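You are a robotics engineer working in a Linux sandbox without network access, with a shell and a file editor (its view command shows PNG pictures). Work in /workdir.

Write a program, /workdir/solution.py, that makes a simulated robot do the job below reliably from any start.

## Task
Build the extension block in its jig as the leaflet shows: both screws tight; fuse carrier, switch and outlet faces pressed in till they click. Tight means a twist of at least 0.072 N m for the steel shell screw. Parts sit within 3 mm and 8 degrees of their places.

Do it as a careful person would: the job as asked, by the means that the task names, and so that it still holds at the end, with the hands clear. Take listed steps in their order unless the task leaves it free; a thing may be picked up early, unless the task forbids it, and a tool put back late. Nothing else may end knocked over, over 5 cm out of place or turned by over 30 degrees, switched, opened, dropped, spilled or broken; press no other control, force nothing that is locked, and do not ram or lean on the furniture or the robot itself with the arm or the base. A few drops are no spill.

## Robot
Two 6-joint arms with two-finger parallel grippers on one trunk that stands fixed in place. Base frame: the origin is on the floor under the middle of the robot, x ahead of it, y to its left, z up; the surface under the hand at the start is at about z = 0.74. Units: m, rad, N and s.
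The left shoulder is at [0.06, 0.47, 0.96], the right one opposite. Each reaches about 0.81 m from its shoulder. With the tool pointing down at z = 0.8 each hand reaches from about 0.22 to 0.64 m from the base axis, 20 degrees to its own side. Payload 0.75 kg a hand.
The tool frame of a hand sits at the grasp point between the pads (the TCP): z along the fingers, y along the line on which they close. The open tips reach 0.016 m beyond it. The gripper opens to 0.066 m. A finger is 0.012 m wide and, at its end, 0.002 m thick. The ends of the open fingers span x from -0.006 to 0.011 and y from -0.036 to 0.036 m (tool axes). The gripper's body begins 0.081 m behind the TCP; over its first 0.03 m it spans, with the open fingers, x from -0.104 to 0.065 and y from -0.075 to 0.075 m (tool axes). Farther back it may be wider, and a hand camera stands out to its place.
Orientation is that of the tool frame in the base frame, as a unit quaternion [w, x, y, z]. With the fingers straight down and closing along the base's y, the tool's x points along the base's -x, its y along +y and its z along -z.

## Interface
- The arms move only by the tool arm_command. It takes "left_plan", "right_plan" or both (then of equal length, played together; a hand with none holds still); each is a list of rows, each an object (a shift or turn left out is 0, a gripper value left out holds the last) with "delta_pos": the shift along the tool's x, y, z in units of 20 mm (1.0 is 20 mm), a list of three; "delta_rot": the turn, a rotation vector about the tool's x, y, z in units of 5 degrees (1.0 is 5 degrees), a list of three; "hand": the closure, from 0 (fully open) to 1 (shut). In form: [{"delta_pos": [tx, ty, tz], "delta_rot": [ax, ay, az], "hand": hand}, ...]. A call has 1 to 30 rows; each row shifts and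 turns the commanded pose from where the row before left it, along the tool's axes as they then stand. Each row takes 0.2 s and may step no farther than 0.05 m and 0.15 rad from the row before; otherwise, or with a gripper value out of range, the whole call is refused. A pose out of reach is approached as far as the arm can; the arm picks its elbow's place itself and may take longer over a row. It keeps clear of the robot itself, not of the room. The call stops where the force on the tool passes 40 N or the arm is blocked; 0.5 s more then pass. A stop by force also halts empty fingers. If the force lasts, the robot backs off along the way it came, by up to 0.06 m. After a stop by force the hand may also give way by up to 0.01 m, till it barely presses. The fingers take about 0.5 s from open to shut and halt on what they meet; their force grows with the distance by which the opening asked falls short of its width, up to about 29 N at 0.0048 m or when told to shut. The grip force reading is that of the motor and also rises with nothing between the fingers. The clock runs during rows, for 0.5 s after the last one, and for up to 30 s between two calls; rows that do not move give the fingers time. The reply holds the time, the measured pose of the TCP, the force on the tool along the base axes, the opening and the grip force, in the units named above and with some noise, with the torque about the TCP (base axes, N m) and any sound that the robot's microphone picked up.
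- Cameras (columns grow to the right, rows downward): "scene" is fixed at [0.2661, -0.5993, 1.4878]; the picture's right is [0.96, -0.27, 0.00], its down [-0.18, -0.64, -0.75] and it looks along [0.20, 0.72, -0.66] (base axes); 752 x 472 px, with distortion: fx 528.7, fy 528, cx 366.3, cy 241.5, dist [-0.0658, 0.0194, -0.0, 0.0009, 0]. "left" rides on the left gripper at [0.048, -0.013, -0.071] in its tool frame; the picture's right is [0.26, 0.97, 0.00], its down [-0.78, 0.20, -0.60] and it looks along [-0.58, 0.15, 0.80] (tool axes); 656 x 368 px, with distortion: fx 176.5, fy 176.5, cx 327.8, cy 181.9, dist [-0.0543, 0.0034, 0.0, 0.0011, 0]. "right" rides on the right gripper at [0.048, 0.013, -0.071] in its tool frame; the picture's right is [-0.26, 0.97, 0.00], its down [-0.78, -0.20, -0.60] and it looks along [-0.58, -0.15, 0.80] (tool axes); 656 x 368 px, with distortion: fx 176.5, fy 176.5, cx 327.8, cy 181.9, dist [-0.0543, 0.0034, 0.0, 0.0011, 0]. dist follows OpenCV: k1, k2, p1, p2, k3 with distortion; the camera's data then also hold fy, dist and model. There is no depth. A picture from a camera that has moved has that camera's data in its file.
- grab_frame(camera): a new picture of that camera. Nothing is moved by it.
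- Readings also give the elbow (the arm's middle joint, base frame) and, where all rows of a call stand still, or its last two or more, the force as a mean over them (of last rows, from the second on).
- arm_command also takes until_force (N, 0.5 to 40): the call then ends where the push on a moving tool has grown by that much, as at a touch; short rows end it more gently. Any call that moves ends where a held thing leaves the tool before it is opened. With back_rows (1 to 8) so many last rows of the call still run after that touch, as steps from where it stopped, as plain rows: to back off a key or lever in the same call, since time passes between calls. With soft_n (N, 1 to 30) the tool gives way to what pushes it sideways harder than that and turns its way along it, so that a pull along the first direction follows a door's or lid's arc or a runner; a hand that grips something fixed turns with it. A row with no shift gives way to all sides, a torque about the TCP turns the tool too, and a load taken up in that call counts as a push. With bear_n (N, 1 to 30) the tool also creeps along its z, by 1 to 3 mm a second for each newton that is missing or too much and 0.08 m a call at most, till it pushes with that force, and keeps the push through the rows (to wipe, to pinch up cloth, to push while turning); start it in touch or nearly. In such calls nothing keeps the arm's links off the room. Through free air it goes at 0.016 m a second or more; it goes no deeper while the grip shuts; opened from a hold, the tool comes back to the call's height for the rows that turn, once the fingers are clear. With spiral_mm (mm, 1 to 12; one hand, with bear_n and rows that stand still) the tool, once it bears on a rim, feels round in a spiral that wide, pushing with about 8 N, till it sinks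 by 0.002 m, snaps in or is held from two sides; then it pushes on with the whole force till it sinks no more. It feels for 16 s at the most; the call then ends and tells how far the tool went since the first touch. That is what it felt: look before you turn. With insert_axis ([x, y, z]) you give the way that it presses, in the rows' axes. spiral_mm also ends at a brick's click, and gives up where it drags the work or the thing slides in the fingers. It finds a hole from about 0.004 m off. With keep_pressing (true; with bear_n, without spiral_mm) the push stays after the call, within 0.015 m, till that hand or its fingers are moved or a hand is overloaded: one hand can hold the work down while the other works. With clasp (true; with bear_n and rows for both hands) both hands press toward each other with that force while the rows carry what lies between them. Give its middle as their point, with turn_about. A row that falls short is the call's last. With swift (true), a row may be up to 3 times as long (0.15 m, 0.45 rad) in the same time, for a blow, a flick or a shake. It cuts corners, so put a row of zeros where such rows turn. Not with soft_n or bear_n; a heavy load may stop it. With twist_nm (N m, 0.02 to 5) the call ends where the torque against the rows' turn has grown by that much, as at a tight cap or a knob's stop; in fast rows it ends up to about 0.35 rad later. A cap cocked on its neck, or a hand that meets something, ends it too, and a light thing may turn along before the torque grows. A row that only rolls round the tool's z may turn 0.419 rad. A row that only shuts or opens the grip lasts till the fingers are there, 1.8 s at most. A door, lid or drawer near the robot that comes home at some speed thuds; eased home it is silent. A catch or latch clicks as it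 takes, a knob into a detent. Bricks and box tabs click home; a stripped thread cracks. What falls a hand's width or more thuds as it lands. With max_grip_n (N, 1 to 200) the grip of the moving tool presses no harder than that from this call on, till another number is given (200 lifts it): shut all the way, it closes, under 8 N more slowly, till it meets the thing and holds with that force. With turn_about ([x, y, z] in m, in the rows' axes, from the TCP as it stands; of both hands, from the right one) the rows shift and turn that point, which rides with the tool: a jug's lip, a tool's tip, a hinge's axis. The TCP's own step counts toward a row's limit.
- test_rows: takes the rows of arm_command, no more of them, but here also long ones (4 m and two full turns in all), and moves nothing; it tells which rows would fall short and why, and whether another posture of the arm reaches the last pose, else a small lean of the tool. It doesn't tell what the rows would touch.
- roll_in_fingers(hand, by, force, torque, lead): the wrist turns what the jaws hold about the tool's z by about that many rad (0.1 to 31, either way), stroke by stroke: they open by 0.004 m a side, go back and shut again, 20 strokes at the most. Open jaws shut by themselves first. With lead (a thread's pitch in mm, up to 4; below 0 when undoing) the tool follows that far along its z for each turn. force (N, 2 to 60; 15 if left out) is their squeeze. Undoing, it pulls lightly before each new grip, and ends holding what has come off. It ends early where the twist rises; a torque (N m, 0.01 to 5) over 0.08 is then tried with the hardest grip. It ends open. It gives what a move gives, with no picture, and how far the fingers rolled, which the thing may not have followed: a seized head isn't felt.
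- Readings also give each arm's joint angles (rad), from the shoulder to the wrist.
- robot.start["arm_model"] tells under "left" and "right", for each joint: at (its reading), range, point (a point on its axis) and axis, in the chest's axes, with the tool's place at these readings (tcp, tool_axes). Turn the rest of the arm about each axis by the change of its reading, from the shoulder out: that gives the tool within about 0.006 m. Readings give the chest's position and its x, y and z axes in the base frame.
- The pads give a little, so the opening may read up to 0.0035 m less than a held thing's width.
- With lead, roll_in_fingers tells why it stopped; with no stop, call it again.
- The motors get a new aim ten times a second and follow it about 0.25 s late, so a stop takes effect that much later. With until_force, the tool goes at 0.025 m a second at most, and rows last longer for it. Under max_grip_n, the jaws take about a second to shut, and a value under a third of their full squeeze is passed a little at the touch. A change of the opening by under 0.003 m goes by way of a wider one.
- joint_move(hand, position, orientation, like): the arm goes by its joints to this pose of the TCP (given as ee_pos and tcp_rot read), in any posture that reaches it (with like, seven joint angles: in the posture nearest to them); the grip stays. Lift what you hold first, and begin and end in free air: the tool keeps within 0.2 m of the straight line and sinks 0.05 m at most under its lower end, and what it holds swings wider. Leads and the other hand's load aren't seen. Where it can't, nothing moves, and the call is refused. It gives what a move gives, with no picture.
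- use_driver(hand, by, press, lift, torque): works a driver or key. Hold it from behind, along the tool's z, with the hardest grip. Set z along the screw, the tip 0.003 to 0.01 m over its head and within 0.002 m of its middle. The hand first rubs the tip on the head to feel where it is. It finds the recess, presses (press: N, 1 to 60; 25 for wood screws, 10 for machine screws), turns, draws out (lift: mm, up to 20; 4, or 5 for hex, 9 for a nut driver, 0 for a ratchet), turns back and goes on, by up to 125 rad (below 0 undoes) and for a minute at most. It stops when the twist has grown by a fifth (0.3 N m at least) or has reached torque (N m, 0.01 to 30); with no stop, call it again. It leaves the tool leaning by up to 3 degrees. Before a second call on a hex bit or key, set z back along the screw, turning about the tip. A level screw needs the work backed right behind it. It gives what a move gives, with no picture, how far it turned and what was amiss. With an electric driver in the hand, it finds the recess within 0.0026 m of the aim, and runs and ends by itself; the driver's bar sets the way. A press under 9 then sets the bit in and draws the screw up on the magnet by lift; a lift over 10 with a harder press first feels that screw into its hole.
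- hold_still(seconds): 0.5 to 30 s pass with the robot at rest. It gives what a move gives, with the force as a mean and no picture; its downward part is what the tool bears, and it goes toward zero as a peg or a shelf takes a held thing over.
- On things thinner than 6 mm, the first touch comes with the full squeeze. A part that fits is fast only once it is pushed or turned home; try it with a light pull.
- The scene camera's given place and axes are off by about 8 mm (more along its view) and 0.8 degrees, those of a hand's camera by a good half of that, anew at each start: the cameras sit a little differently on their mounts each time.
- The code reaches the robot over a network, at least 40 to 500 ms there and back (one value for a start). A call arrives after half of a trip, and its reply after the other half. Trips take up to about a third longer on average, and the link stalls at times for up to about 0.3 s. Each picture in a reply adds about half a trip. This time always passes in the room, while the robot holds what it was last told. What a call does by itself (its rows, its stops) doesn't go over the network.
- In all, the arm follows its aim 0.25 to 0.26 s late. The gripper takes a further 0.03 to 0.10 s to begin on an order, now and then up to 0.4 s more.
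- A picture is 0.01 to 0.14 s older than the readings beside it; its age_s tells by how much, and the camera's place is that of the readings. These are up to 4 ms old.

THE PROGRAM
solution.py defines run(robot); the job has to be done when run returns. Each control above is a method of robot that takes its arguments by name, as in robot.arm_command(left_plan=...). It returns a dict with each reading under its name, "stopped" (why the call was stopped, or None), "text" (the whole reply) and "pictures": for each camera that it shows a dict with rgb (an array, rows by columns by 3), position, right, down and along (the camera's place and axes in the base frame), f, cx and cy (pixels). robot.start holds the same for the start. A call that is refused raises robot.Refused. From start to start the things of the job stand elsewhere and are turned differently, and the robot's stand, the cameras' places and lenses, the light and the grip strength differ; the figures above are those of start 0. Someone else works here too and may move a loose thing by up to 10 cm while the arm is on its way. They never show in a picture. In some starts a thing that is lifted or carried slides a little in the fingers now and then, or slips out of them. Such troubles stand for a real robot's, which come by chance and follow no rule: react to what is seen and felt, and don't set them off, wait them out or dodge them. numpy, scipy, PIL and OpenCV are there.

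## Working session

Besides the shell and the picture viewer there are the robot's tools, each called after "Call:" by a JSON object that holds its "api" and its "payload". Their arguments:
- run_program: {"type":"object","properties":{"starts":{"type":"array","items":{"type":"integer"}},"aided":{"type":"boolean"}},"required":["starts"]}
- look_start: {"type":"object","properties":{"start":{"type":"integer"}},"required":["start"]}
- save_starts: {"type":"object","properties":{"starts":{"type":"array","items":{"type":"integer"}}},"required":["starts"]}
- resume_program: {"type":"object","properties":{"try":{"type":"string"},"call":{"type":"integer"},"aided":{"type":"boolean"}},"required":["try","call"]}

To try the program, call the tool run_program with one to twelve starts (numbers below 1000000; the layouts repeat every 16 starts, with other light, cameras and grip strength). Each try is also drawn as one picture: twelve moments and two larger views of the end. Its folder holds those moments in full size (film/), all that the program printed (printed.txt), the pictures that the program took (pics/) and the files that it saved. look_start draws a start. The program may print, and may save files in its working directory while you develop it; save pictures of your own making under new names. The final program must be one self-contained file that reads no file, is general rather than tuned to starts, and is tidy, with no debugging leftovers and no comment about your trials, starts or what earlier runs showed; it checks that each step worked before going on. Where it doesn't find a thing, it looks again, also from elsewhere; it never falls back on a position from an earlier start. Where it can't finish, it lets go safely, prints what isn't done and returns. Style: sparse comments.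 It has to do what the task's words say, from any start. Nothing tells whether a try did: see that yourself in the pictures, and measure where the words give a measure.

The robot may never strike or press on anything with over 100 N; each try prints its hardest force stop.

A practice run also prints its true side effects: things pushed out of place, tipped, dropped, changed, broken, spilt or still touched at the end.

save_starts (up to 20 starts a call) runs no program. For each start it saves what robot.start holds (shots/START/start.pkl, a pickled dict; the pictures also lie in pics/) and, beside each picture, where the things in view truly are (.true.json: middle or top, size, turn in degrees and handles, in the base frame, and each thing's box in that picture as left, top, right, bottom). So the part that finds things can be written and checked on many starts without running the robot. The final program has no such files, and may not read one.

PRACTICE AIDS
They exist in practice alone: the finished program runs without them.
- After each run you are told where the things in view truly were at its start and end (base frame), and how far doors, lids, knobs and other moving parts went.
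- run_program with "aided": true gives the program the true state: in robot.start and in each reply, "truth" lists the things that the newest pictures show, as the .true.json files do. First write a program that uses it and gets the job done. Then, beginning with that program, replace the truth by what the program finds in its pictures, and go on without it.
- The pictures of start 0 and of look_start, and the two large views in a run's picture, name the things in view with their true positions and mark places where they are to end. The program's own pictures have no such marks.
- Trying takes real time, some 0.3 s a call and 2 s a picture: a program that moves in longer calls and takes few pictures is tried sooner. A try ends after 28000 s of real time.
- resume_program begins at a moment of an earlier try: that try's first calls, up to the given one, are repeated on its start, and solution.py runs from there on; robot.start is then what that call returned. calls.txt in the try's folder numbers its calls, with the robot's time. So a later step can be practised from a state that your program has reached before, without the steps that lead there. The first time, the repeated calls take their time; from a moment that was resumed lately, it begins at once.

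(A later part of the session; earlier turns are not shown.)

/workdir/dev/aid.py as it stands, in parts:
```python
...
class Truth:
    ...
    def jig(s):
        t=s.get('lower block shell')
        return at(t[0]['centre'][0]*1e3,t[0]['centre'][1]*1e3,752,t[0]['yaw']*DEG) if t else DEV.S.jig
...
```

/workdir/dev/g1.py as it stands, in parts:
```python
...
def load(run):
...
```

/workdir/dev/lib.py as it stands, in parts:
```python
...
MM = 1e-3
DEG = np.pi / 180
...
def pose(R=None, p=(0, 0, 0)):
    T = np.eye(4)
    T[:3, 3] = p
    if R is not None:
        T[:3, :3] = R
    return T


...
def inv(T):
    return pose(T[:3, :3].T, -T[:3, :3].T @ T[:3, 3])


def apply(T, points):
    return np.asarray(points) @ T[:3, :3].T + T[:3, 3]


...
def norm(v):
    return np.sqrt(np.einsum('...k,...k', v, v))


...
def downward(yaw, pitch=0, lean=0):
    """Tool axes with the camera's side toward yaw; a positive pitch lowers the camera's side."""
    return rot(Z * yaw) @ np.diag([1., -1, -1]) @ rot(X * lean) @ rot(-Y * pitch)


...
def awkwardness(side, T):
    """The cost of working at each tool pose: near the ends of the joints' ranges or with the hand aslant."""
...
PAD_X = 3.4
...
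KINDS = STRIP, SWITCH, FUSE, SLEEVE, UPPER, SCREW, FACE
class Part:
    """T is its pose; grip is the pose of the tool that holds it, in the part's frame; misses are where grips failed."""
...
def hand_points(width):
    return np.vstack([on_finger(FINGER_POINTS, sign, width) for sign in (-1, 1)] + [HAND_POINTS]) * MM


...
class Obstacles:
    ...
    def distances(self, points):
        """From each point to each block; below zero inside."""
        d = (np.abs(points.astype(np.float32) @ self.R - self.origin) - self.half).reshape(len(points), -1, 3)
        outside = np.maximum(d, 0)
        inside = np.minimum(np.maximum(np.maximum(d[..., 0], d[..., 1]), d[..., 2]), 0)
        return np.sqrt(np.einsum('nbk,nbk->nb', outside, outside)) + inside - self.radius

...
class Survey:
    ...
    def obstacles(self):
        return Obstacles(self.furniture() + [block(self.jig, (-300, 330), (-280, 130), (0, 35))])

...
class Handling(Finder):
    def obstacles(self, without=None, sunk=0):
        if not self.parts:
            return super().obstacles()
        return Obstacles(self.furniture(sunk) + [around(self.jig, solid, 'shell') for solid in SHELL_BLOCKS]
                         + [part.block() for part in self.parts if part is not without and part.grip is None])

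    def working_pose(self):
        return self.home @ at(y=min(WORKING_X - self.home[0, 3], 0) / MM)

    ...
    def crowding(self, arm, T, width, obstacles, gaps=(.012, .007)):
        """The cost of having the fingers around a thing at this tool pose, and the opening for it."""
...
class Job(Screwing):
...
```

```bash
cd /workdir/runs; awk -F'[][ ]' '$2>=255 && $2<=290' 021_start22/log.txt | cut -c1-190; cat ../src/70_board.py; grep -h -A3 "handle" 021_start{17,20,23,24,28,29,31}/log.txt | grep -E "handle" | cut -c1-150
```

```text
[255 512s c41]    look 0.69 353 [-1.3  0.1 -0.6  1.4 -4.5  2.5]
[257 516s c41]    look 0.65 747 [-0.5 -0.3 -1.   3.8  5.2 -0.2]
[259 520s c41]    look 0.63 1459 [-2.4 -1.4 -0.   6.7 -1.2  1.4]
[259 520s c42] review outlet face 0.8 err [ 0. -1.  0.] tilt 0/0 yaw 26/26.0
[259 520s c42] review outlet face 0.69 err [ 2.  1. -0.] tilt 0/0 yaw -90/-90.0
[259 520s c42] review outlet face 0.81 err [-0.  0. -0.] tilt 0/0 yaw -90/-90.0
[259 520s c42] review fuse carrier 0.85 err [-0.  1.  1.] tilt 0/0 yaw 106/106.0
[259 520s c42] review switch 0.71 err [-0. -0. -0.] tilt 0/0 yaw 90/90.0
[259 520s c42] review contact strip 0.86 err [ 0. -1.  1.] tilt 0/0 yaw 90/-90.0
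[259 520s c42] review contact strip 0.78 err [ 0. -0.  1.] tilt 0/0 yaw 90/-90.0
[259 520s c42] review upper shell 0.65 err [ 0. -2. -0.] tilt 0/0 yaw -90/-90.0
[259 520s c42] review cord sleeve 0.67 err [ 2.  0. -0.] tilt 0/0 yaw -30/-30.0
[259 520s c42] review screw 0.46 err [ 2. -2. -0.] tilt 0/0 yaw -90/17.0
[259 520s c42] review screw 0.58 err [ 1. -0. -0.] tilt 0/0 yaw 120/-64.0
[265 534s c43]    look 0.79 106 [-1.  -0.2 -0.8  0.5  1.  -3.1]
[267 537s c43]    lower [-0.3 -1.3 -0.3]
[268 538s c43]    lower [-0.4  1.4 -0.1]
[269 539s c43]    lower [-1.  -0.8  0.2]
[270 541s c43] handle left 0.16 [-248.4    0.    17. ] 14.4 [-0.  -0.6  0.1 -5.5  1.2 -5.3]
[272 545s c43] TROUBLE the board could not be taken hold of
[278 557s c43]    look 0.78 108 [-0.7  0.1 -0.7  0.6  1.  -3.7]
[280 559s c43]    lower [-0.4  0.3 -1.7]
[281 560s c43]    lower [-0.5 -0.2 -1.5]
[282 561s c43]    lower [0.8 0.1 1.7]
[283 563s c43] handle left 0.16 [-248.4    0.    17. ] 14.4 [ 0.2  0.2  1.5 -2.2 -4.4  2.6]
[285 567s c43] TROUBLE the board could not be taken hold of
[290 576s c44]    look 0.79 102 [-0.1 -0.2 -0.9  0.4 -0.3 -2.6]
# ---------------------------------------------------------------- sliding the board

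class Board(Handling):
    def in_the_way(self, points, goal):
        return any(inside_board(apply(inv(T), points)).max() > -.008 for T in [self.jig] + between(self.jig, goal, .02))

    def plan_handle(self, arm, goal):
        obstacles = Obstacles([b for b in self.obstacles(sunk=3).blocks if b.name != 'fixture'])
        options = [Record(cost=np.inf)]
        for (point, width), yaw, pitch in itertools.product(HANDLES[arm.side], (0, np.pi), np.arange(-40, 41, 5) * DEG):
            R = downward(yaw, pitch)
            G = pose(R, (np.r_[point, 1 + 4.6 * abs(np.sin(pitch))] - R @ [PAD_X, 0, 16]) * MM)
            cost = awkwardness(arm.side, np.array([self.jig, goal]) @ G).sum()
            if cost < np.inf:
                crowded, opening = self.crowding(arm, self.jig @ G, width * MM, obstacles)
                cost += crowded + self.crowding(arm, goal @ G, width * MM, Obstacles(driver(self.home, 334, 24)))[0]
                options.append(Record(cost=cost, opening=opening, width=width * MM, G=G))
        return min(options, key=lambda option: option.cost)

    def take_handle(self, arm, goal):
        plan = self.plan_handle(arm, goal)
        for _ in range(3 * (plan.cost < np.inf)):
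            T = self.jig @ plan.G
            self.travel(arm, arm.raised(inverse(arm.side, T), T[2, 3] + .04), plan.opening, .015)
            self.take_bearings(arm)
            self.lower(arm, T)
            arm.shut(plan.width)
            note('handle', arm.side, plan.cost, plan.G[:3, 3] * 1e3, arm.width * 1e3, (gap(T, arm.T) * 1e3).round(1))  #D
            if arm.holds(.005):
                return
            self.release_handle(arm)
        raise Trouble('the board could not be taken hold of')

    def release_handle(self, arm):
        arm.stay(3, opening=arm.opening + .01)
        self.rise(arm, .04)

    def slide(self, goal):
        """Both hands take the board by its fixtures and slide it."""
        arms, start = list(self.arms.values()), self.jig
        riders = [part for part in self.parts if self.rides(part)]
        self.park()
        self.take_handle(arms[0], goal)
        try:
            self.take_handle(arms[1], goal)
        except Trouble:
            self.release_handle(arms[0])
            raise
        holds = [inv(start) @ arm.T for arm in arms]
        forces = np.tile(unit(gap(start, goal)[:3]) * 5 - 2.5 * Z, (2, 1))
        for k, jig in enumerate(between(start, goal, .008) + [goal] * 6):
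            misses = [gap(arm.T, jig @ hold)[:3] * [1, 1, 0] for arm, hold in zip(arms, holds)]
            if jig is goal and norm(misses).max() < .002 or not all(arm.holds(.005) for arm in arms):
                break
            for arm, hold, force in zip(arms, holds, forces):
                arm.move(jig @ hold, step=.003, force=force)
            for arm, hold, force in zip(arms, holds, forces):
                force += gap(arm.T, jig @ hold)[:3] * [150, 150, 900] + .4 * Z
                force[:] = np.clip(force, [-14, -14, -9], [14, 14, -2.5])
            note(' slide', *[(gap(arm.T, jig @ hold)[:3] * 1e3).round(1) for arm, hold in zip(arms, holds)], forces.round(1).tolist(), [a.reply[a.side + '_ft_force'] for a in arms], [a.reply['stopped'] for a in arms])  #D
        ends = [arm.T for arm in arms]
        for arm in arms:
            arm.goal = arm.q
            arm.stay(2)
        for arm in arms:
            self.release_handle(arm)
        self.jig = shifted(goal, np.mean([gap(goal @ hold, end)[:3] for hold, end in zip(holds, ends)], 0) * [1, 1, 0])
        for part in riders:
            trail = TRAIL * (part.seat is None and part.kind not in (STRIP, SCREW))
            part.T = shifted(self.jig @ inv(start) @ part.T, trail * gap(self.jig, start)[:3])
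        start = self.jig
        self.find_jig()
        for part in riders:
            part.T = self.jig @ inv(start) @ part.T

    def find_jig(self):
        views = []
        for arm in self.arms.values():
            sign = np.sign(SHOULDER[arm.side][1])
            T = self.jig @ pose(downward(np.pi / 2), np.array([-sign * 100, -70, 150]) * MM)
            self.go(arm, arm.raised(inverse(arm.side, T), 0), OPEN)
            views.append(arm.look())
        T = fit([MAT_SHAPE], self.jig, views, (10, 10, .3, .1, .1, 3), (16, 10, 6, 3)).T
        starts = [T] + [nudged(self.jig, gap(self.jig, find_mat(view).T) * [1, 1, 0, 0, 0, 1]) for view in views]
        found = max((fit([MAT_SHAPE, self.shell()], T, views, (2, 2, .3, .05, .05, 1), (4, 3, 2, 1.5)) for T in starts),
                    key=lambda found: found.score)
        note('jig', found.score, (gap(self.jig, found.T) * 1e3).round(1))  #D
        self.jig = nudged(self.jig, gap(self.jig, found.T) * [1, 1, 0, 0, 0, 1])

    def within(self, zone):
        return [part for part in self.parts if part.kind not in (STRIP, UPPER) and part.seat is None
                and Obstacles([zone]).distances(apply(part.T, part.kind.skin)).min() < .012]

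    def touched(self, goal):
        return [part for part in self.parts if not self.rides(part) and self.in_the_way(apply(part.T, part.kind.skin), goal)]

    def hindrances(self, goal):
        """The parts to be moved first: those ahead of the board, on the upper shell's resting place or at the handles.

        A part that the board would only brush is moved where that is easy.
        """
        way = np.sign((inv(self.jig) @ goal)[1, 3])
        parts = [part for part in self.touched(goal)
                 if (apply(inv(self.jig), part.centre)[1] / MM - BOARD[1]) * way > BOARD[3] / 2 - 26
                 or self.plan_rest(part, part.kind.seats).cost < 4]
        for part in parts:
            if part.kind is UPPER and self.plan_rest(part, UPPER.seats).cost > 5:
                return self.within(self.lid_zone()) or parts
        for arm in self.arms.values():
            if not parts and self.plan_handle(arm, goal).cost > 6:
                parts = self.within(self.handle_zone(arm.side))
        return parts

    def move_board(self, goal):
        failed, reviewed = [], False
        while norm(gap(self.jig, goal)[:3]) > .015:
            part = max(self.hindrances(goal), key=lambda part: part.kind.size - failed.count(part), default=None)
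            if failed.count(part) > 5:
                raise Trouble(f'the {part.kind.name} could not be cleared away' if part else 'the board does not slide')
            failed.append(part)
            try:
                if part:
                    self.shift(self.plan_rest(part, part.kind.seats))
                elif reviewed:
                    brushed = self.touched(goal)
                    self.slide(goal)
                    self.review(brushed)
                else:
                    reviewed = True
                    self.review(self.parts)
            except Trouble as trouble:
                self.recover(part, trouble)
[190 408s c43] handle left 0.16 [-248.4    0.    17. ] 14.5 [ 0.4  0.1  1.4  7.6 -2.7  0.3]
[199 423s c43] handle right 4.04 [185.007 -33.     17.636] 28.0 [-0.2  0.7  0.   2.7  1.9  4.7]
[1072 2018s c126] handle left 0.16 [-248.4    0.    17. ] 14.4 [ 0.3 -0.4  0.   4.4  1.6  6. ]
[1081 2034s c126] handle right 0.2 [183.6 -33.   17. ] 28.0 [ 0.1  0.6  0.7 11.  -2.8  2.7]
[116 243s c34] handle left 0.16 [-248.4    0.    17. ] 14.7 [-0.2  0.2 -0.   2.   4.4  1.2]
[126 260s c34] handle right 0.19 [182.218 -33.     17.044] 27.8 [-0.6  1.  -1.6  4.7  0.3  3.2]
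[968 1752s c52] handle left 0.16 [-248.4    0.    17. ] 14.6 [-0.8  0.1 -1.   6.4  2.6  1.1]
[977 1766s c52] handle right 0.19 [182.218 -33.     17.044] 27.9 [-0.6 -0.6 -0.4  0.4  2.8  0.3]
[1026 1856s c53] handle left 0.16 [-248.4    0.    17. ] 14.5 [-0.  -0.6 -0.   4.3 -0.5  4. ]
[1035 1871s c53] handle right 0.19 [182.218 -33.     17.044] 27.5 [ 0.1  1.1 -0.2 -0.6 -3.4 -3.1]
[154 381s c40] handle left 0.16 [-248.4    0.    17. ] 14.5 [ 0.3 -0.4 -0.4 -3.7 -1.4  5.2]
[164 401s c40] handle right 0.19 [182.218 -33.     17.044] 27.9 [-0.2 -0.2 -0.7 -2.9 -1.3  5.5]
[908 1921s c56] handle left 0.16 [-248.4    0.    17. ] 15.0 [ 1.9 -1.3 -0.2 -0.7 -2.6  1.9]
[917 1938s c56] handle right 0.19 [182.218 -33.     17.044] 27.8 [-0.2 -0.3 -0.5 -8.5  3.9 -0.8]
[184 412s c45] handle left 0.16 [-248.4    0.    17. ] 14.6 [-0.5  0.8 -0.7  0.9 -0.8  3. ]
[194 430s c45] handle right 0.42 [188.993 -33.     17.636] 27.9 [-0.4  2.1  1.9  8.   1.8  1.1]
[971 1940s c62] handle left 0.16 [-248.4    0.    17. ] 14.8 [-0.1  0.6 -1.2 -0.4  5.8  1.4]
[980 1956s c63] handle right 0.2 [188.993 -33.     17.636] 28.0 [-0.5 -0.3  0.1  4.5  1.8 -3.4]
[311 726s c106] handle left 0.16 [-248.4    0.    17. ] 14.5 [ 0.6 -1.9 -0.2 -8.6 -1.  -3.5]
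[321 744s c107] handle right 0.38 [188.993 -33.     17.636] 28.1 [ 0.6 -0.9  1.6 -4.2  2.  -2. ]
[1108 2271s c128] handle left 0.16 [-248.4    0.    17. ] 14.5 [ 0.5 -0.1 -0.2 -7.9  7.2 -1. ]
[1117 2287s c129] handle right 0.19 [182.218 -33.     17.044] 27.8 [-0.7 -0.7 -1.2 -1.5  6.6  4.1]
[177 422s c36] handle left 0.16 [-248.4    0.    17. ] 14.8 [ 0.3  0.6 -0.8 -0.2  7.6 -4.8]
[187 443s c37] handle right 1.71 [188.993 -33.     17.636] 27.9 [-0.2  0.4  0.4 -4.1  0.7 -0.6]
[940 2047s c110] handle left 0.16 [-248.4    0.    17. ] 14.7 [-0.   0.6 -1.4  3.8  1.7 -5.9]
[949 2065s c110] handle right 0.2 [183.6 -33.   17. ] 28.0 [-0.1 -0.6  0.4 -7.1 -3.7 -1.9]
[223 452s c42] handle left 0.16 [-248.4    0.    17. ] 14.8 [-0.4  0.3 -0.9  6.4  2.5  4.7]
[233 470s c42] handle right 0.72 [188.993 -33.     17.636] 27.7 [-0.1  1.7 -0.8  1.6  5.9  3.1]
[966 1908s c58] handle left 0.16 [-248.4    0.    17. ] 14.5 [-0.1 -0.2 -0.7  1.4 -2.9  2.8]
[975 1924s c58] handle right 0.2 [188.993 -33.     17.636] 27.7 [-0.6  0.4  0.7  5.   4.2  4.1]
```

```bash
cd /workdir; cat src/30_room.py; sed -n 1,146p src/00_geometry.py | grep -n -A22 "def awkwardness"; ls runs/021_start22/dbg | tail -3; ls runs/021_start22/state
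```

```text
# ---------------------------------------------------------------- what the arms must keep clear of

def finger_points():
    points = []
    for back in (0, 3, 7, 12, 18, 26, 36, 48, 62, 78):
        slope = min(back, 72)
        points += list(fill((-1.3 - .36 * slope, 8.3 + .26 * slope), (.1 * slope, min(2.4 + .44 * slope, 26)),
                            (16 - back, 16 - back), 5 + back / 4))
    return np.array(points)


FINGER_POINTS = finger_points()
HAND_POINTS = np.vstack([fill((-26, 26), (-62, 62), (-100, -84), 18), fill((30, 60), (-22, 22), (-100, -76), 16),
                         fill((-104, -62), (-19, 19), (-125, -96), 14), fill((-60, 28), (-26, 26), (-150, -105), 24)])


@functools.lru_cache(200)
def hand_points(width):
    return np.vstack([on_finger(FINGER_POINTS, sign, width) for sign in (-1, 1)] + [HAND_POINTS]) * MM


def block(frame, x, y, z, radius=0, name=''):
    """A box given by its ranges in the frame (mm), grown by the radius."""
    low, high = np.array([x, y, z], float).T
    return Record(T=frame @ pose(p=(low + high) / 2 * MM), half=(high - low) / 2 * MM, radius=radius * MM, name=name)


def around(frame, points, name=''):
    return block(frame, *zip(points.min(0), points.max(0)), name=name)


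def driver(frame, x, y):
    return [block(frame, (x, x), (y, y), (122, 196), 17, 'driver'), block(frame, (x, x), (y, y), (58, 120), 4, 'driver'),
            around(frame, box(x, y, 30, 30, 0, 58), 'driver')]


STAND = block(np.eye(4), (-300, 175), (-700, 700), (0, 860), name='stand')
TALL = ('bench', 'leaflet', 'driver', 'stand')


class Obstacles:
    def __init__(self, blocks):
        self.blocks, self.nearby = blocks, {}
        self.R = np.hstack([b.T[:3, :3] for b in blocks]).astype(np.float32)
        self.origin = np.hstack([b.T[:3, 3] @ b.T[:3, :3] for b in blocks]).astype(np.float32)
        self.half = np.hstack([b.half for b in blocks]).astype(np.float32)
        self.radius = np.array([b.radius for b in blocks], np.float32)

    def near(self, point, reach):
        key = tuple((point / .04).round())
        if key not in self.nearby:
            close = self.distances(np.array([key]) * .04)[0] < reach
            self.nearby[key] = Obstacles([b for b, keep in zip(self.blocks, close) if keep or b.name in TALL])
        return self.nearby[key]

    def distances(self, points):
        """From each point to each block; below zero inside."""
        d = (np.abs(points.astype(np.float32) @ self.R - self.origin) - self.half).reshape(len(points), -1, 3)
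        outside = np.maximum(d, 0)
        inside = np.minimum(np.maximum(np.maximum(d[..., 0], d[..., 1]), d[..., 2]), 0)
        return np.sqrt(np.einsum('nbk,nbk->nb', outside, outside)) + inside - self.radius

    def arm_clearance(self, side, q, points):
        T, elbow, wrist, _ = chain(side, q)
        links = np.vstack([np.linspace(elbow, wrist, 13), np.linspace(wrist, wrist + .06 * T[:3, 2], 4)])
        return min(self.distances(apply(T, points)).min(), self.distances(links).min() - .033)

    def hide(self, eye, points):
        """Whether a block stands between the eye and each point."""
        steps = np.linspace(.12, .9, 14)[:, None, None]
        between = (points + (eye - points) * steps).reshape(-1, 3)
        return (self.distances(between).min(1) < 0).reshape(len(steps), -1).any(0)


138:def awkwardness(side, T):
139-    """The cost of working at each tool pose: near the ends of the joints' ranges or with the hand aslant."""
140-    q = inverse(side, T)
141-    bend, wrist, roll, slant = q[..., 2], q[..., 4], np.abs(q[..., 5]), 1 + T[..., 2, 2]
142-    excess = [3 * (.85 - bend), 12 * (.66 - bend), 4 * (bend - 2.1), 4 * (.65 - wrist), 2 * (roll - 2.5)]
143-    possible = allowed(q) & (bend > .54) & (wrist > .4) & (roll < 2.8) & (slant < .5)
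144-    return np.where(possible, np.maximum(excess, 0).sum(0) + 4 * slant, np.inf)
145-
146-
0290_look.pkl
0303_look.pkl
0316_look.pkl
48.pkl
```

```bash
cd /workdir; cat src/50_survey.py
```

```text
# ---------------------------------------------------------------- finding the board, calibrating, looking around

USUAL_JIG = at(550, 20, 752, -90 * DEG)
AREA = ((-320, 320), (-285, 190))
DOUBT = np.r_[np.tile([.025] * 3 + [.06] * 3 + [.0006] * 3 + [.004] * 3, 2), .1, .1, .002, .1]


def find_mat(view):
    """The jig's pose from one picture, without more than a rough idea of where it stands."""
    cell = 8
    xs, ys = np.arange(-520, 521, cell), np.arange(-380, 301, cell)
    ground = np.stack([*np.meshgrid(xs, ys), np.zeros((len(ys), len(xs)))], -1) * MM
    fits = []
    for yaw in np.arange(-12, 13, 4) * DEG:
        frame = USUAL_JIG @ at(yaw=yaw)
        points = apply(frame, ground)
        green = np.where(sample(view.channel('green'), view.project(points)) > .06, 1., -1.) * view.sees(points)
        inner, outer = (cv2.boxFilter(green, -1, ((MAT[2] + rim) // cell | 1, (MAT[3] + rim) // cell | 1), normalize=False)
                        for rim in (0, 80))
        score = (3 * inner - 2 * outer) - 1e3 * (norm(ground - [0, MAT[1] * MM, 0]) > .2)
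        row, column = np.unravel_index(score.argmax(), score.shape)
        fits.append((score.max(), frame @ at(xs[column], ys[row] - MAT[1])))
    results = []
    for _, T in sorted(fits, key=lambda f: -f[0])[:3]:
        results.append(fit([MAT_SHAPE], T, [view], (25, 25, 15, 4, 4, 4), (24, 18, 12, 8, 5, 3)))
    return max(results, key=lambda r: r.score)


class Survey:
    """Keeps the arms calibrated against the board and plans where to look from."""

    def __init__(self, robot):
        self.arms = {side: Arm(robot, side) for side in SHOULDER}
        self.jig = self.home = USUAL_JIG
        self.views, self.solution = [], np.zeros(len(DOUBT))
        self.leaflet, self.leaflet_doubt = at(20, 110, -6), 110

    def furniture(self, sunk=0):
        home, jig, half = self.home, self.jig, 212 + self.leaflet_doubt
        return ([STAND, block(home, (-900, 900), (-600, 500), (-100, -BOARD_THICKNESS - sunk), name='bench'),
                 block(home @ self.leaflet, (-half, half), (0, 195), (-6, 0), name='leaflet'),
                 block(home @ self.leaflet @ pose(LEAN), (-half, half), (0, 30), (0, 300), name='leaflet'),
                 block(home @ pose(LEAN, (0, .105, -.006)), (360, 800), (0, 30), (0, 300), name='leaflet'),
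                 block(home @ pose(LEAN, (0, .1, -.006)), (-770, -330), (0, 30), (0, 300), name='leaflet'),
                 block(home, (312, 850), (-170, 80), (-12, 0), name='neighbour'),
                 block(home, (350, 850), (-170, 80), (0, 40), name='neighbour'),
                 block(home, (-770, -330), (-150, 50), (-12, 0), name='neighbour'),
                 block(home, (-770, -348), (-150, 50), (0, 42), name='neighbour'),
                 around(jig, box(*BOARD, -20, -sunk), 'board')]
                + driver(home, 334, 24) + driver(jig, 237, -107)
                + [around(jig, solid, 'fixture') for solid in STOPS + FIXTURES[:2]])

    def obstacles(self):
        return Obstacles(self.furniture() + [block(self.jig, (-300, 330), (-280, 130), (0, 35))])

    def nearest_arm(self, point):
        return min(self.arms.values(), key=lambda arm: norm(point - SHOULDER[arm.side]))

    def park(self, but=None, margin=.02):
        for arm in self.arms.values():
            if arm is not but and norm(arm.T[:3, 3] - PARKED[arm.side][:3, 3]) > .05:
                self.travel(arm, inverse(arm.side, PARKED[arm.side]), None, margin)

    def go(self, arm, goal, opening=None, margin=.02):
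        self.park(arm, margin)
        self.travel(arm, goal, opening, margin)

    def travel(self, arm, goal, opening, margin):
        arm.correct(arm.usual_offset)
        obstacles = self.obstacles()
        way = arm.route(goal, obstacles, margin)
        if way is None:
            raise Trouble('no free way')
        arm.lag = np.zeros(6)
        if arm.play(arm.paced(way, obstacles), opening):
            raise Trouble('the arm was stopped on its way')

    def adopt(self, x):
        """x: joint offsets, camera mounts and the jig's pose, each in units of its doubt."""
        self.solution, x = x, x * DOUBT
        for arm, own in zip(self.arms.values(), x[:24].reshape(2, 12)):
            arm.usual_offset, arm.mount = own[:6], nudged(arm.seen_mount, own[6:], .016 * Z)
            arm.correct(arm.usual_offset)
        self.jig = self.home = nudged(USUAL_JIG, np.r_[x[24:27], 0, 0, x[27]])
        for view in self.views:
            view.arm.locate(view)

    def slopes(self):
        """How the jig moves, as each view has it, with the calibration's unknowns."""
        x, jig, cameras, columns = self.solution, self.jig, [view.T for view in self.views], []
        for change in np.eye(len(x)) * .01:
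            self.adopt(x + change)
            columns.append([gap(jig, T @ inv(view.T) @ self.jig) * 100 for T, view in zip(cameras, self.views)])
        self.adopt(x)
        return np.transpose(columns, (1, 2, 0))

    def calibrate(self, spans):
        """Brings the mat's and the lower shell's edges into place in all views at once."""
        slopes = self.slopes()
        for span in spans:
            terms = []
            for view, slope in zip(self.views, slopes):
                for shape in [MAT_SHAPE] + [LOWER] * (span < 7):
                    edges = shape.edges(self.jig, view)
                    if len(edges.points) > 5:
                        J, *rest = edge_terms(view, shape, self.jig, edges, span, self.jig[:3, 3])
                        terms.append((J @ slope, *rest))
            self.adopt(self.solution + pull_to_edges(terms, span, np.eye(len(DOUBT)) * 4, self.solution)[0])

    def start_from(self, view, jig):
        """Makes the calibration agree with the jig as the newest view shows it."""
        seen, weight = inv(view.T) @ jig, certainty((1, 1, 1, .5, .5, .5))
        for _ in range(3):
            slopes = self.slopes()
            info = np.eye(len(DOUBT)) + sum(slope.T @ weight @ slope for slope in slopes)
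            pull = slopes[-1].T @ weight @ gap(self.jig, view.T @ seen)
            self.adopt(self.solution + np.linalg.solve(info, pull - self.solution))

    def first_look(self, arm):
        sign = np.sign(SHOULDER[arm.side][1])
        for x, y, z, yaw, pitch in ((.44, .13, 1.05, 0, -25), (.4, .05, 1.08, 0, -35), (.36, .15, 1.08, 180, 0),
                                    (.45, .2, 1.08, -40, -30)):
            goal = inverse(arm.side, pose(downward(sign * yaw * DEG, pitch * DEG), [x, sign * y, z]))
            self.go(arm, goal, OPEN)
            pictures = [arm.picture]
            arm.look()
            arm.find_camera(pictures + [arm.picture])
            view = arm.view()
            found = find_mat(view)
            if found.score > .5:
                self.views.append(view)
                self.start_from(view, found.T)
                return self.calibrate((6, 4, 3))
        raise Trouble('the work board was not found')

    def sight(self, arm, q, points, obstacles):
        """Pixels per millimetre with which the camera would show each point."""
        view = View(arm.picture, forward(arm.side, q) @ arm.mount)
        view.range = arm.masks[min(arm.masks, key=lambda key: abs(key * MM - arm.opening))]
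        offset = view.T[:3, 3] - points
        sharp = view.K[0, 0] * MM / norm(offset) * np.sqrt(np.maximum(unit(offset)[:, 2], 0)) * view.sees(points)
        good = sharp > 0
        if good.any():
            sharp[good] *= ~obstacles.hide(view.T[:3, 3], points[good])
        return sharp

    def viewpoints(self, arm, targets, distances, count, margin):
        """Random free arm positions that have one of the targets in view."""
        obstacles, points, found = self.obstacles(), arm.points(), []
        for _ in range(40 * count):
            R = rot(level(RANDOM.uniform(0, 360) * DEG) * RANDOM.uniform(0, 38) * DEG)
            R = R @ downward(RANDOM.uniform(0, 360) * DEG)
            eye = arm.mount[:3, 3] + unit(Z + X * RANDOM.uniform(-.3, .1)) * RANDOM.uniform(*distances)
            q = inverse(arm.side, pose(R, targets[RANDOM.integers(len(targets))] - R @ eye))
            if allowed(q) and q[2] > .6 and q[4] > .5 and obstacles.arm_clearance(arm.side, q, points) > margin:
                found.append(q)
                if len(found) == count:
                    break
        return found

    def tour(self, arm, points, count, distances, margin):
        """Goes to the places that show the points best, each from more than one side; yields at each."""
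        options = self.viewpoints(arm, points, distances, 20 + 18 * count, margin)
        if not options:
            return
        screens = Obstacles([b for b in self.obstacles().blocks if b.name in ('driver', 'shell', 'neighbour')])
        sights = np.minimum([self.sight(arm, q, points, screens) for q in options], .136 / distances[0]) ** 2
        sides = unit(np.array([(forward(arm.side, q) @ arm.mount)[:3, 3] for q in options]) - points.mean(0))
        best, fresh, chosen = np.zeros((2, len(points))), np.ones(len(options)), []
        for _ in range(min(count, len(options))):
            gain = (np.maximum(sights - best[0], 0) + .6 * (np.clip(sights, best[1], best[0]) - best[1]) + .1 * sights)
            k = np.argmax((gain.sum(1) + 1e-6) * fresh)
            chosen.append(options[k])
            best = np.sort(np.vstack([best, sights[k]]), 0)[:0:-1]
            fresh *= np.minimum(norm(sides - sides[k]) / .6, 1)
        while chosen:
            q = chosen.pop(int(np.argmin([norm((q - arm.goal) * [3, 3, 2, 1, 1, 1]) for q in chosen])))
            try:
                self.go(arm, q, OPEN, .85 * margin)
            except Trouble:
                continue
            yield

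    def tour_half(self, arm):
        xs, ys = (np.arange(low + 20, high, 40) for low, high in AREA)
        points = apply(self.home, np.array([[x, y, 0] for x in xs for y in ys]) * MM)
        mine = norm(points - SHOULDER[arm.side]) < norm(points - SHOULDER[arm.side] * [1, -1, 1]) + .05
        return self.tour(arm, points[mine], 7, (.16, .32), .04)

    def find_leaflet(self):
        shifts, fits = lattice((180, 48, 0), 4) @ self.home[:3, :3].T, []
        for yaw in -4, 0, 4:
            T = self.home @ at(0, 140, -6, yaw * DEG)
            T = shifted(T, shifts[edge_match(LEAFLET, T, self.views, shifts, 2., 60).argmax()])
            fits.append(fit([LEAFLET], T, self.views, (4, 4, 1, .5, .3, 3), (6, 4, 3)))
        found = max(fits, key=lambda found: found.score)
        note('leaflet', found.score, ((inv(self.home) @ found.T)[:3, 3] * 1e3).round())  #D
        if found.score > .4:
            self.leaflet, self.leaflet_doubt = inv(self.home) @ found.T, 0

    def scan(self):
        """Looks at the whole work area from several sides with both hands, calibrating on the way."""
        for arm in self.arms.values():
            self.first_look(arm)
            for done, _ in enumerate(self.tour_half(arm)):
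                self.views.append(arm.look())
                self.calibrate((16, 10, 6) if done < 3 else (8, 4))
        self.calibrate((4, 3, 2, 1.5))
        self.find_leaflet()
```

```bash
cd /workdir/dev; cat > st.py <<'E'
"""offline state from a dbg picture"""
import pickle,sys,glob,numpy as np
import lib; from lib import *
np.set_printoptions(precision=3,suppress=True,linewidth=200)
lib.note=lambda *a:print(*a); lib.picture=lambda *a:None
def state(run,call):
    s=int(run.split('start')[1])%16
    R=Record(start=pickle.load(open(f'/workdir/shots/{s}/start.pkl','rb')),Refused=KeyError)
    S=Job(R)
    d=pickle.load(open(min(glob.glob(f'/workdir/runs/{run}/state/*.pkl'),key=lambda f:abs(int(f.split('/')[-1][:-4])-call)),'rb'))
    S.home=d['home']
    for h,v in d['arms'].items(): vars(S.arms[h]).update(v); S.arms[h].part=None
    f=min(glob.glob(f'/workdir/runs/{run}/dbg/*.pkl'),key=lambda f:abs(int(f.split('/')[-1][:4])-call))
    v,items=pickle.load(open(f,'rb')); S.jig=v['jig']; S.parts=[]
    for n,T,seated in v['parts']:
        k=[k for k in KINDS if k.name==n][0]; p=Part(k,T); p.T=T; S.parts.append(p)
        if seated: p.seat=min(k.seats,key=lambda s:norm((S.jig@s-T)[:3,3]))
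    return S
E
cat > t1.py <<'E'
from st import *
for run,call in ('021_start22',290),('021_start17',195),('021_start29',183):
    S=state(run,call); arm=S.arms['right']; goal=S.working_pose()
    print(run,[(p.kind.name,(apply(inv(S.jig),p.centre)*1e3).round().tolist()) for p in S.parts if apply(inv(S.jig),p.centre)[0]>.1])
    ob=Obstacles([b for b in S.obstacles(sunk=3).blocks if b.name!='fixture'])
    for yaw in 0,np.pi:
      for pitch in (-20,-10,0,10,20):
        R=downward(yaw,pitch*DEG); G=pose(R,(np.r_[187,-33,1+4.6*abs(np.sin(pitch*DEG))]-R@[PAD_X,0,16])*MM)
        d=ob.distances(apply(S.jig@G,hand_points(.035))).min(0); k=np.argsort(d)[:3]
        print(round(yaw),pitch,awkwardness('right',np.array([S.jig,goal])@G),S.crowding(arm,S.jig@G,.028,ob),[(ob.blocks[i].name,round(d[i]*1e3,1),(apply(inv(S.jig),ob.blocks[i].T[:3,3])*1e3).round().tolist()[:2]) for i in k])
E
python3 t1.py 2>&1 | sed 's/np.float[0-9]*//g' | cut -c1-220; sed -n 1,60p ../src/10_shapes.py | grep -n -E "STOPS|FIXTURES|BOARD|FREE|MAT" ; grep -n -E "^(STOPS|FIXTURES|BOARD|FREE|MAT|LOWER|UPPER_CUTS|CLOSED|FLOOR|STRIP_X|SCREW_X|FACE_X)" -A2 ../src/10_shapes.py
```

```text
021_start22 [('fuse carrier', [233.0, -14.0, 16.0]), ('switch', [133.0, -58.0, 16.0]), ('cord sleeve', [210.0, 30.0, 10.0]), ('screw', [150.0, 32.0, 10.0])]
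0 -20 [  inf 0.241] (inf, 0.066) [('board', (4.0), [0.0, -45.0]), ('part', (11.2), [133.0, -58.0]), ('bench', (16.0), [0.0, -50.0])]
0 -10 [  inf 0.061] (inf, 0.066) [('board', (4.0), [0.0, -45.0]), ('bench', (16.0), [0.0, -50.0]), ('part', (19.7), [133.0, -58.0])]
0 0 [0. 0.] (inf, 0.066) [('board', (4.0), [0.0, -45.0]), ('driver', (13.3), [237.0, -107.0]), ('bench', (16.0), [0.0, -50.0])]
0 10 [0.061 0.061] (inf, 0.066) [('driver', (0.3), [237.0, -107.0]), ('board', (3.9), [0.0, -45.0]), ('driver', (10.2), [237.0, -107.0])]
0 20 [0.241 0.489] (inf, 0.066) [('driver', (1.0), [237.0, -107.0]), ('board', (3.9), [0.0, -45.0]), ('driver', (9.1), [237.0, -107.0])]
3 -20 [0.241 0.525] (inf, (0.035)) [('driver', (1.9), [237.0, -107.0]), ('board', (4.0), [0.0, -45.0]), ('driver', (8.0), [237.0, -107.0])]
3 -10 [0.061 0.061] (inf, 0.066) [('driver', (-0.6), [237.0, -107.0]), ('board', (4.0), [0.0, -45.0]), ('driver', (8.0), [237.0, -107.0])]
3 0 [0. 0.] (inf, 0.066) [('board', (4.0), [0.0, -45.0]), ('driver', (7.4), [237.0, -107.0]), ('bench', (16.0), [0.0, -50.0])]
3 10 [1.168 0.061] (inf, 0.066) [('board', (3.9), [0.0, -45.0]), ('bench', (15.9), [0.0, -50.0]), ('part', (21.6), [210.0, 30.0])]
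3 20 [  inf 0.333] (inf, 0.066) [('board', (3.9), [0.0, -45.0]), ('part', (15.3), [133.0, -58.0]), ('bench', (15.9), [0.0, -50.0])]
021_start17 [('switch', [127.0, 60.0, 16.0]), ('cord sleeve', [227.0, 62.0, 10.0]), ('screw', [135.0, -60.0, 10.0]), ('screw', [284.0, -43.0, -2.0])]
0 -20 [  inf 0.241] (inf, 0.066) [('board', (4.0), [-0.0, -45.0]), ('bench', (16.0), [0.0, -50.0]), ('part', (19.8), [135.0, -60.0])]
0 -10 [1.485 0.061] (inf, 0.066) [('board', (4.0), [-0.0, -45.0]), ('bench', (16.0), [0.0, -50.0]), ('part', (26.3), [135.0, -60.0])]
0 0 [0. 0.] (inf, 0.066) [('board', (4.0), [-0.0, -45.0]), ('driver', (13.3), [237.0, -107.0]), ('bench', (16.0), [0.0, -50.0])]
0 10 [0.061 0.061] (inf, 0.066) [('driver', (0.3), [237.0, -107.0]), ('board', (3.9), [-0.0, -45.0]), ('driver', (10.2), [237.0, -107.0])]
0 20 [0.241 0.512] (inf, 0.066) [('driver', (1.0), [237.0, -107.0]), ('board', (3.9), [-0.0, -45.0]), ('driver', (9.1), [237.0, -107.0])]
3 -20 [0.241 0.547] (inf, (0.035)) [('driver', (1.9), [237.0, -107.0]), ('board', (4.0), [-0.0, -45.0]), ('driver', (8.0), [237.0, -107.0])]
3 -10 [0.061 0.061] (inf, 0.066) [('driver', (-0.6), [237.0, -107.0]), ('board', (4.0), [-0.0, -45.0]), ('driver', (8.0), [237.0, -107.0])]
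3 0 [0. 0.] (inf, 0.066) [('board', (4.0), [-0.0, -45.0]), ('driver', (7.4), [237.0, -107.0]), ('bench', (16.0), [0.0, -50.0])]
3 10 [0.614 0.061] (inf, 0.066) [('board', (3.9), [-0.0, -45.0]), ('bench', (15.9), [0.0, -50.0]), ('driver', (25.9), [237.0, -107.0])]
3 20 [  inf 0.343] (inf, 0.066) [('board', (3.9), [-0.0, -45.0]), ('bench', (15.9), [0.0, -50.0]), ('part', (23.1), [135.0, -60.0])]
021_start29 [('fuse carrier', [134.0, -58.0, 15.0]), ('switch', [260.0, 39.0, 16.0]), ('cord sleeve', [221.0, -44.0, 10.0]), ('screw', [293.0, 58.0, -2.0])]
0 -20 [  inf 0.241] (inf, 0.066) [('board', (4.0), [0.0, -45.0]), ('part', (9.2), [134.0, -58.0]), ('part', (14.0), [221.0, -44.0])]
0 -10 [0.779 0.061] (inf, 0.066) [('board', (4.0), [0.0, -45.0]), ('part', (12.4), [221.0, -44.0]), ('part', (15.1), [134.0, -58.0])]
0 0 [0. 0.] (inf, 0.066) [('board', (4.0), [0.0, -45.0]), ('part', (9.1), [221.0, -44.0]), ('driver', (13.3), [237.0, -107.0])]
0 10 [0.061 0.061] (inf, 0.066) [('driver', (0.3), [237.0, -107.0]), ('board', (3.9), [0.0, -45.0]), ('part', (6.1), [221.0, -44.0])]
0 20 [0.241 0.507] (inf, 0.066) [('driver', (1.0), [237.0, -107.0]), ('part', (3.3), [221.0, -44.0]), ('board', (3.9), [0.0, -45.0])]
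3 -20 [0.241 0.542] (inf, (0.035)) [('driver', (1.9), [237.0, -107.0]), ('part', (2.0), [221.0, -44.0]), ('board', (4.0), [0.0, -45.0])]
3 -10 [0.061 0.061] (inf, 0.066) [('driver', (-0.6), [237.0, -107.0]), ('board', (4.0), [0.0, -45.0]), ('part', (4.5), [221.0, -44.0])]
3 0 [0. 0.] (inf, 0.066) [('board', (4.0), [0.0, -45.0]), ('driver', (7.4), [237.0, -107.0]), ('part', (7.5), [221.0, -44.0])]
3 10 [0.489 0.061] (inf, 0.066) [('board', (3.9), [0.0, -45.0]), ('part', (10.9), [221.0, -44.0]), ('bench', (15.9), [0.0, -50.0])]
3 20 [  inf 0.337] (inf, 0.066) [('board', (3.9), [0.0, -45.0]), ('part', (12.5), [134.0, -58.0]), ('part', (14.2), [221.0, -44.0])]
111:FLOOR, RIM, LID = 2.6, 16, 30
112:SCREW_X, FACE_X, FUSE_X, SWITCH_X, SLEEVE_X, STRIP_X, STRIP_Y = (-100, 79), (-71, -37, -3), 28, 56, 97, -37, 9.5
113:MAT, BOARD = (0, -45, 526, 240), (0, -45, 536, 250)
114:FREE_MIDDLE = 0, -107
115-LABEL = box(-205.5, -155, 95, 14, 0, 0)
116:BOARD_THICKNESS = 12
117-BENCH_FRONT, BENCH_END = -280, -303
118:STOPS = [box(s * 115.5, 0, 10, 28, 0, 6) for s in (-1, 1)] + [box(0, s * 33.5, 100, 10, 0, 6) for s in (-1, 1)]
119:FIXTURES = ([box(187, -33, 30, 26, 0, 6), box(172, -100, 56, 22, 0, 12), box(237, -107, 30, 30, 0, 58)]
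120-            + [box(-205 + x, y, 10, 16, 0, 6) for x in (-40, 40) for y in (0, 40)])
121:LOWER_SOLIDS = ([slab(220, 56, 6, 0, RIM)]
122-                + [wall for x in SCREW_X for wall in walls(x, 4.8, 4.8, 2.6, FLOOR, 26.6)]
123-                + walls(FUSE_X, 12.5, 28.5, 2.7, FLOOR, 9.7) + walls(SWITCH_X, 20.5, 26.5, 2.7, FLOOR, 9.7)
--
129:LOWER_CUTS = [slab(214, 50, 3, FLOOR, RIM), box(108.5, 0, 3, 13, 12, RIM)]
130:UPPER_CUTS = ([slab(214, 50, 3, 0, 11.4), box(FUSE_X, 0, 13.4, 29.4, 11, 14), box(SWITCH_X, 0, 21.4, 27.6, 11, 14)]
131-              + [box(x, 0, 26, 34, 11, 14) for x in FACE_X] + [lathe((2.5, 11), (2.5, 14), x=x) for x in SCREW_X])
132:LOWER = Shape(LOWER_SOLIDS, LOWER_CUTS, step=2.5, polar=True)
133:CLOSED = Shape([slab(220, 56, 6, 0, RIM + 13.8)], [cut + RIM * Z for cut in UPPER_CUTS], step=2)
134-LEAN = rot(-X * 30 * DEG)
135-LEAFLET = Shape([box(0, 1.5, 420, 3, 0, 297) @ LEAN.T], step=8)
136:MAT_SHAPE = Shape([box(*MAT, -.01, 0)], step=5, channel='green', polar=True)
137-
138-# A finger in the tool's axes, from its pad's plane outward; the lines are its outline as the hand's camera sees it.
```

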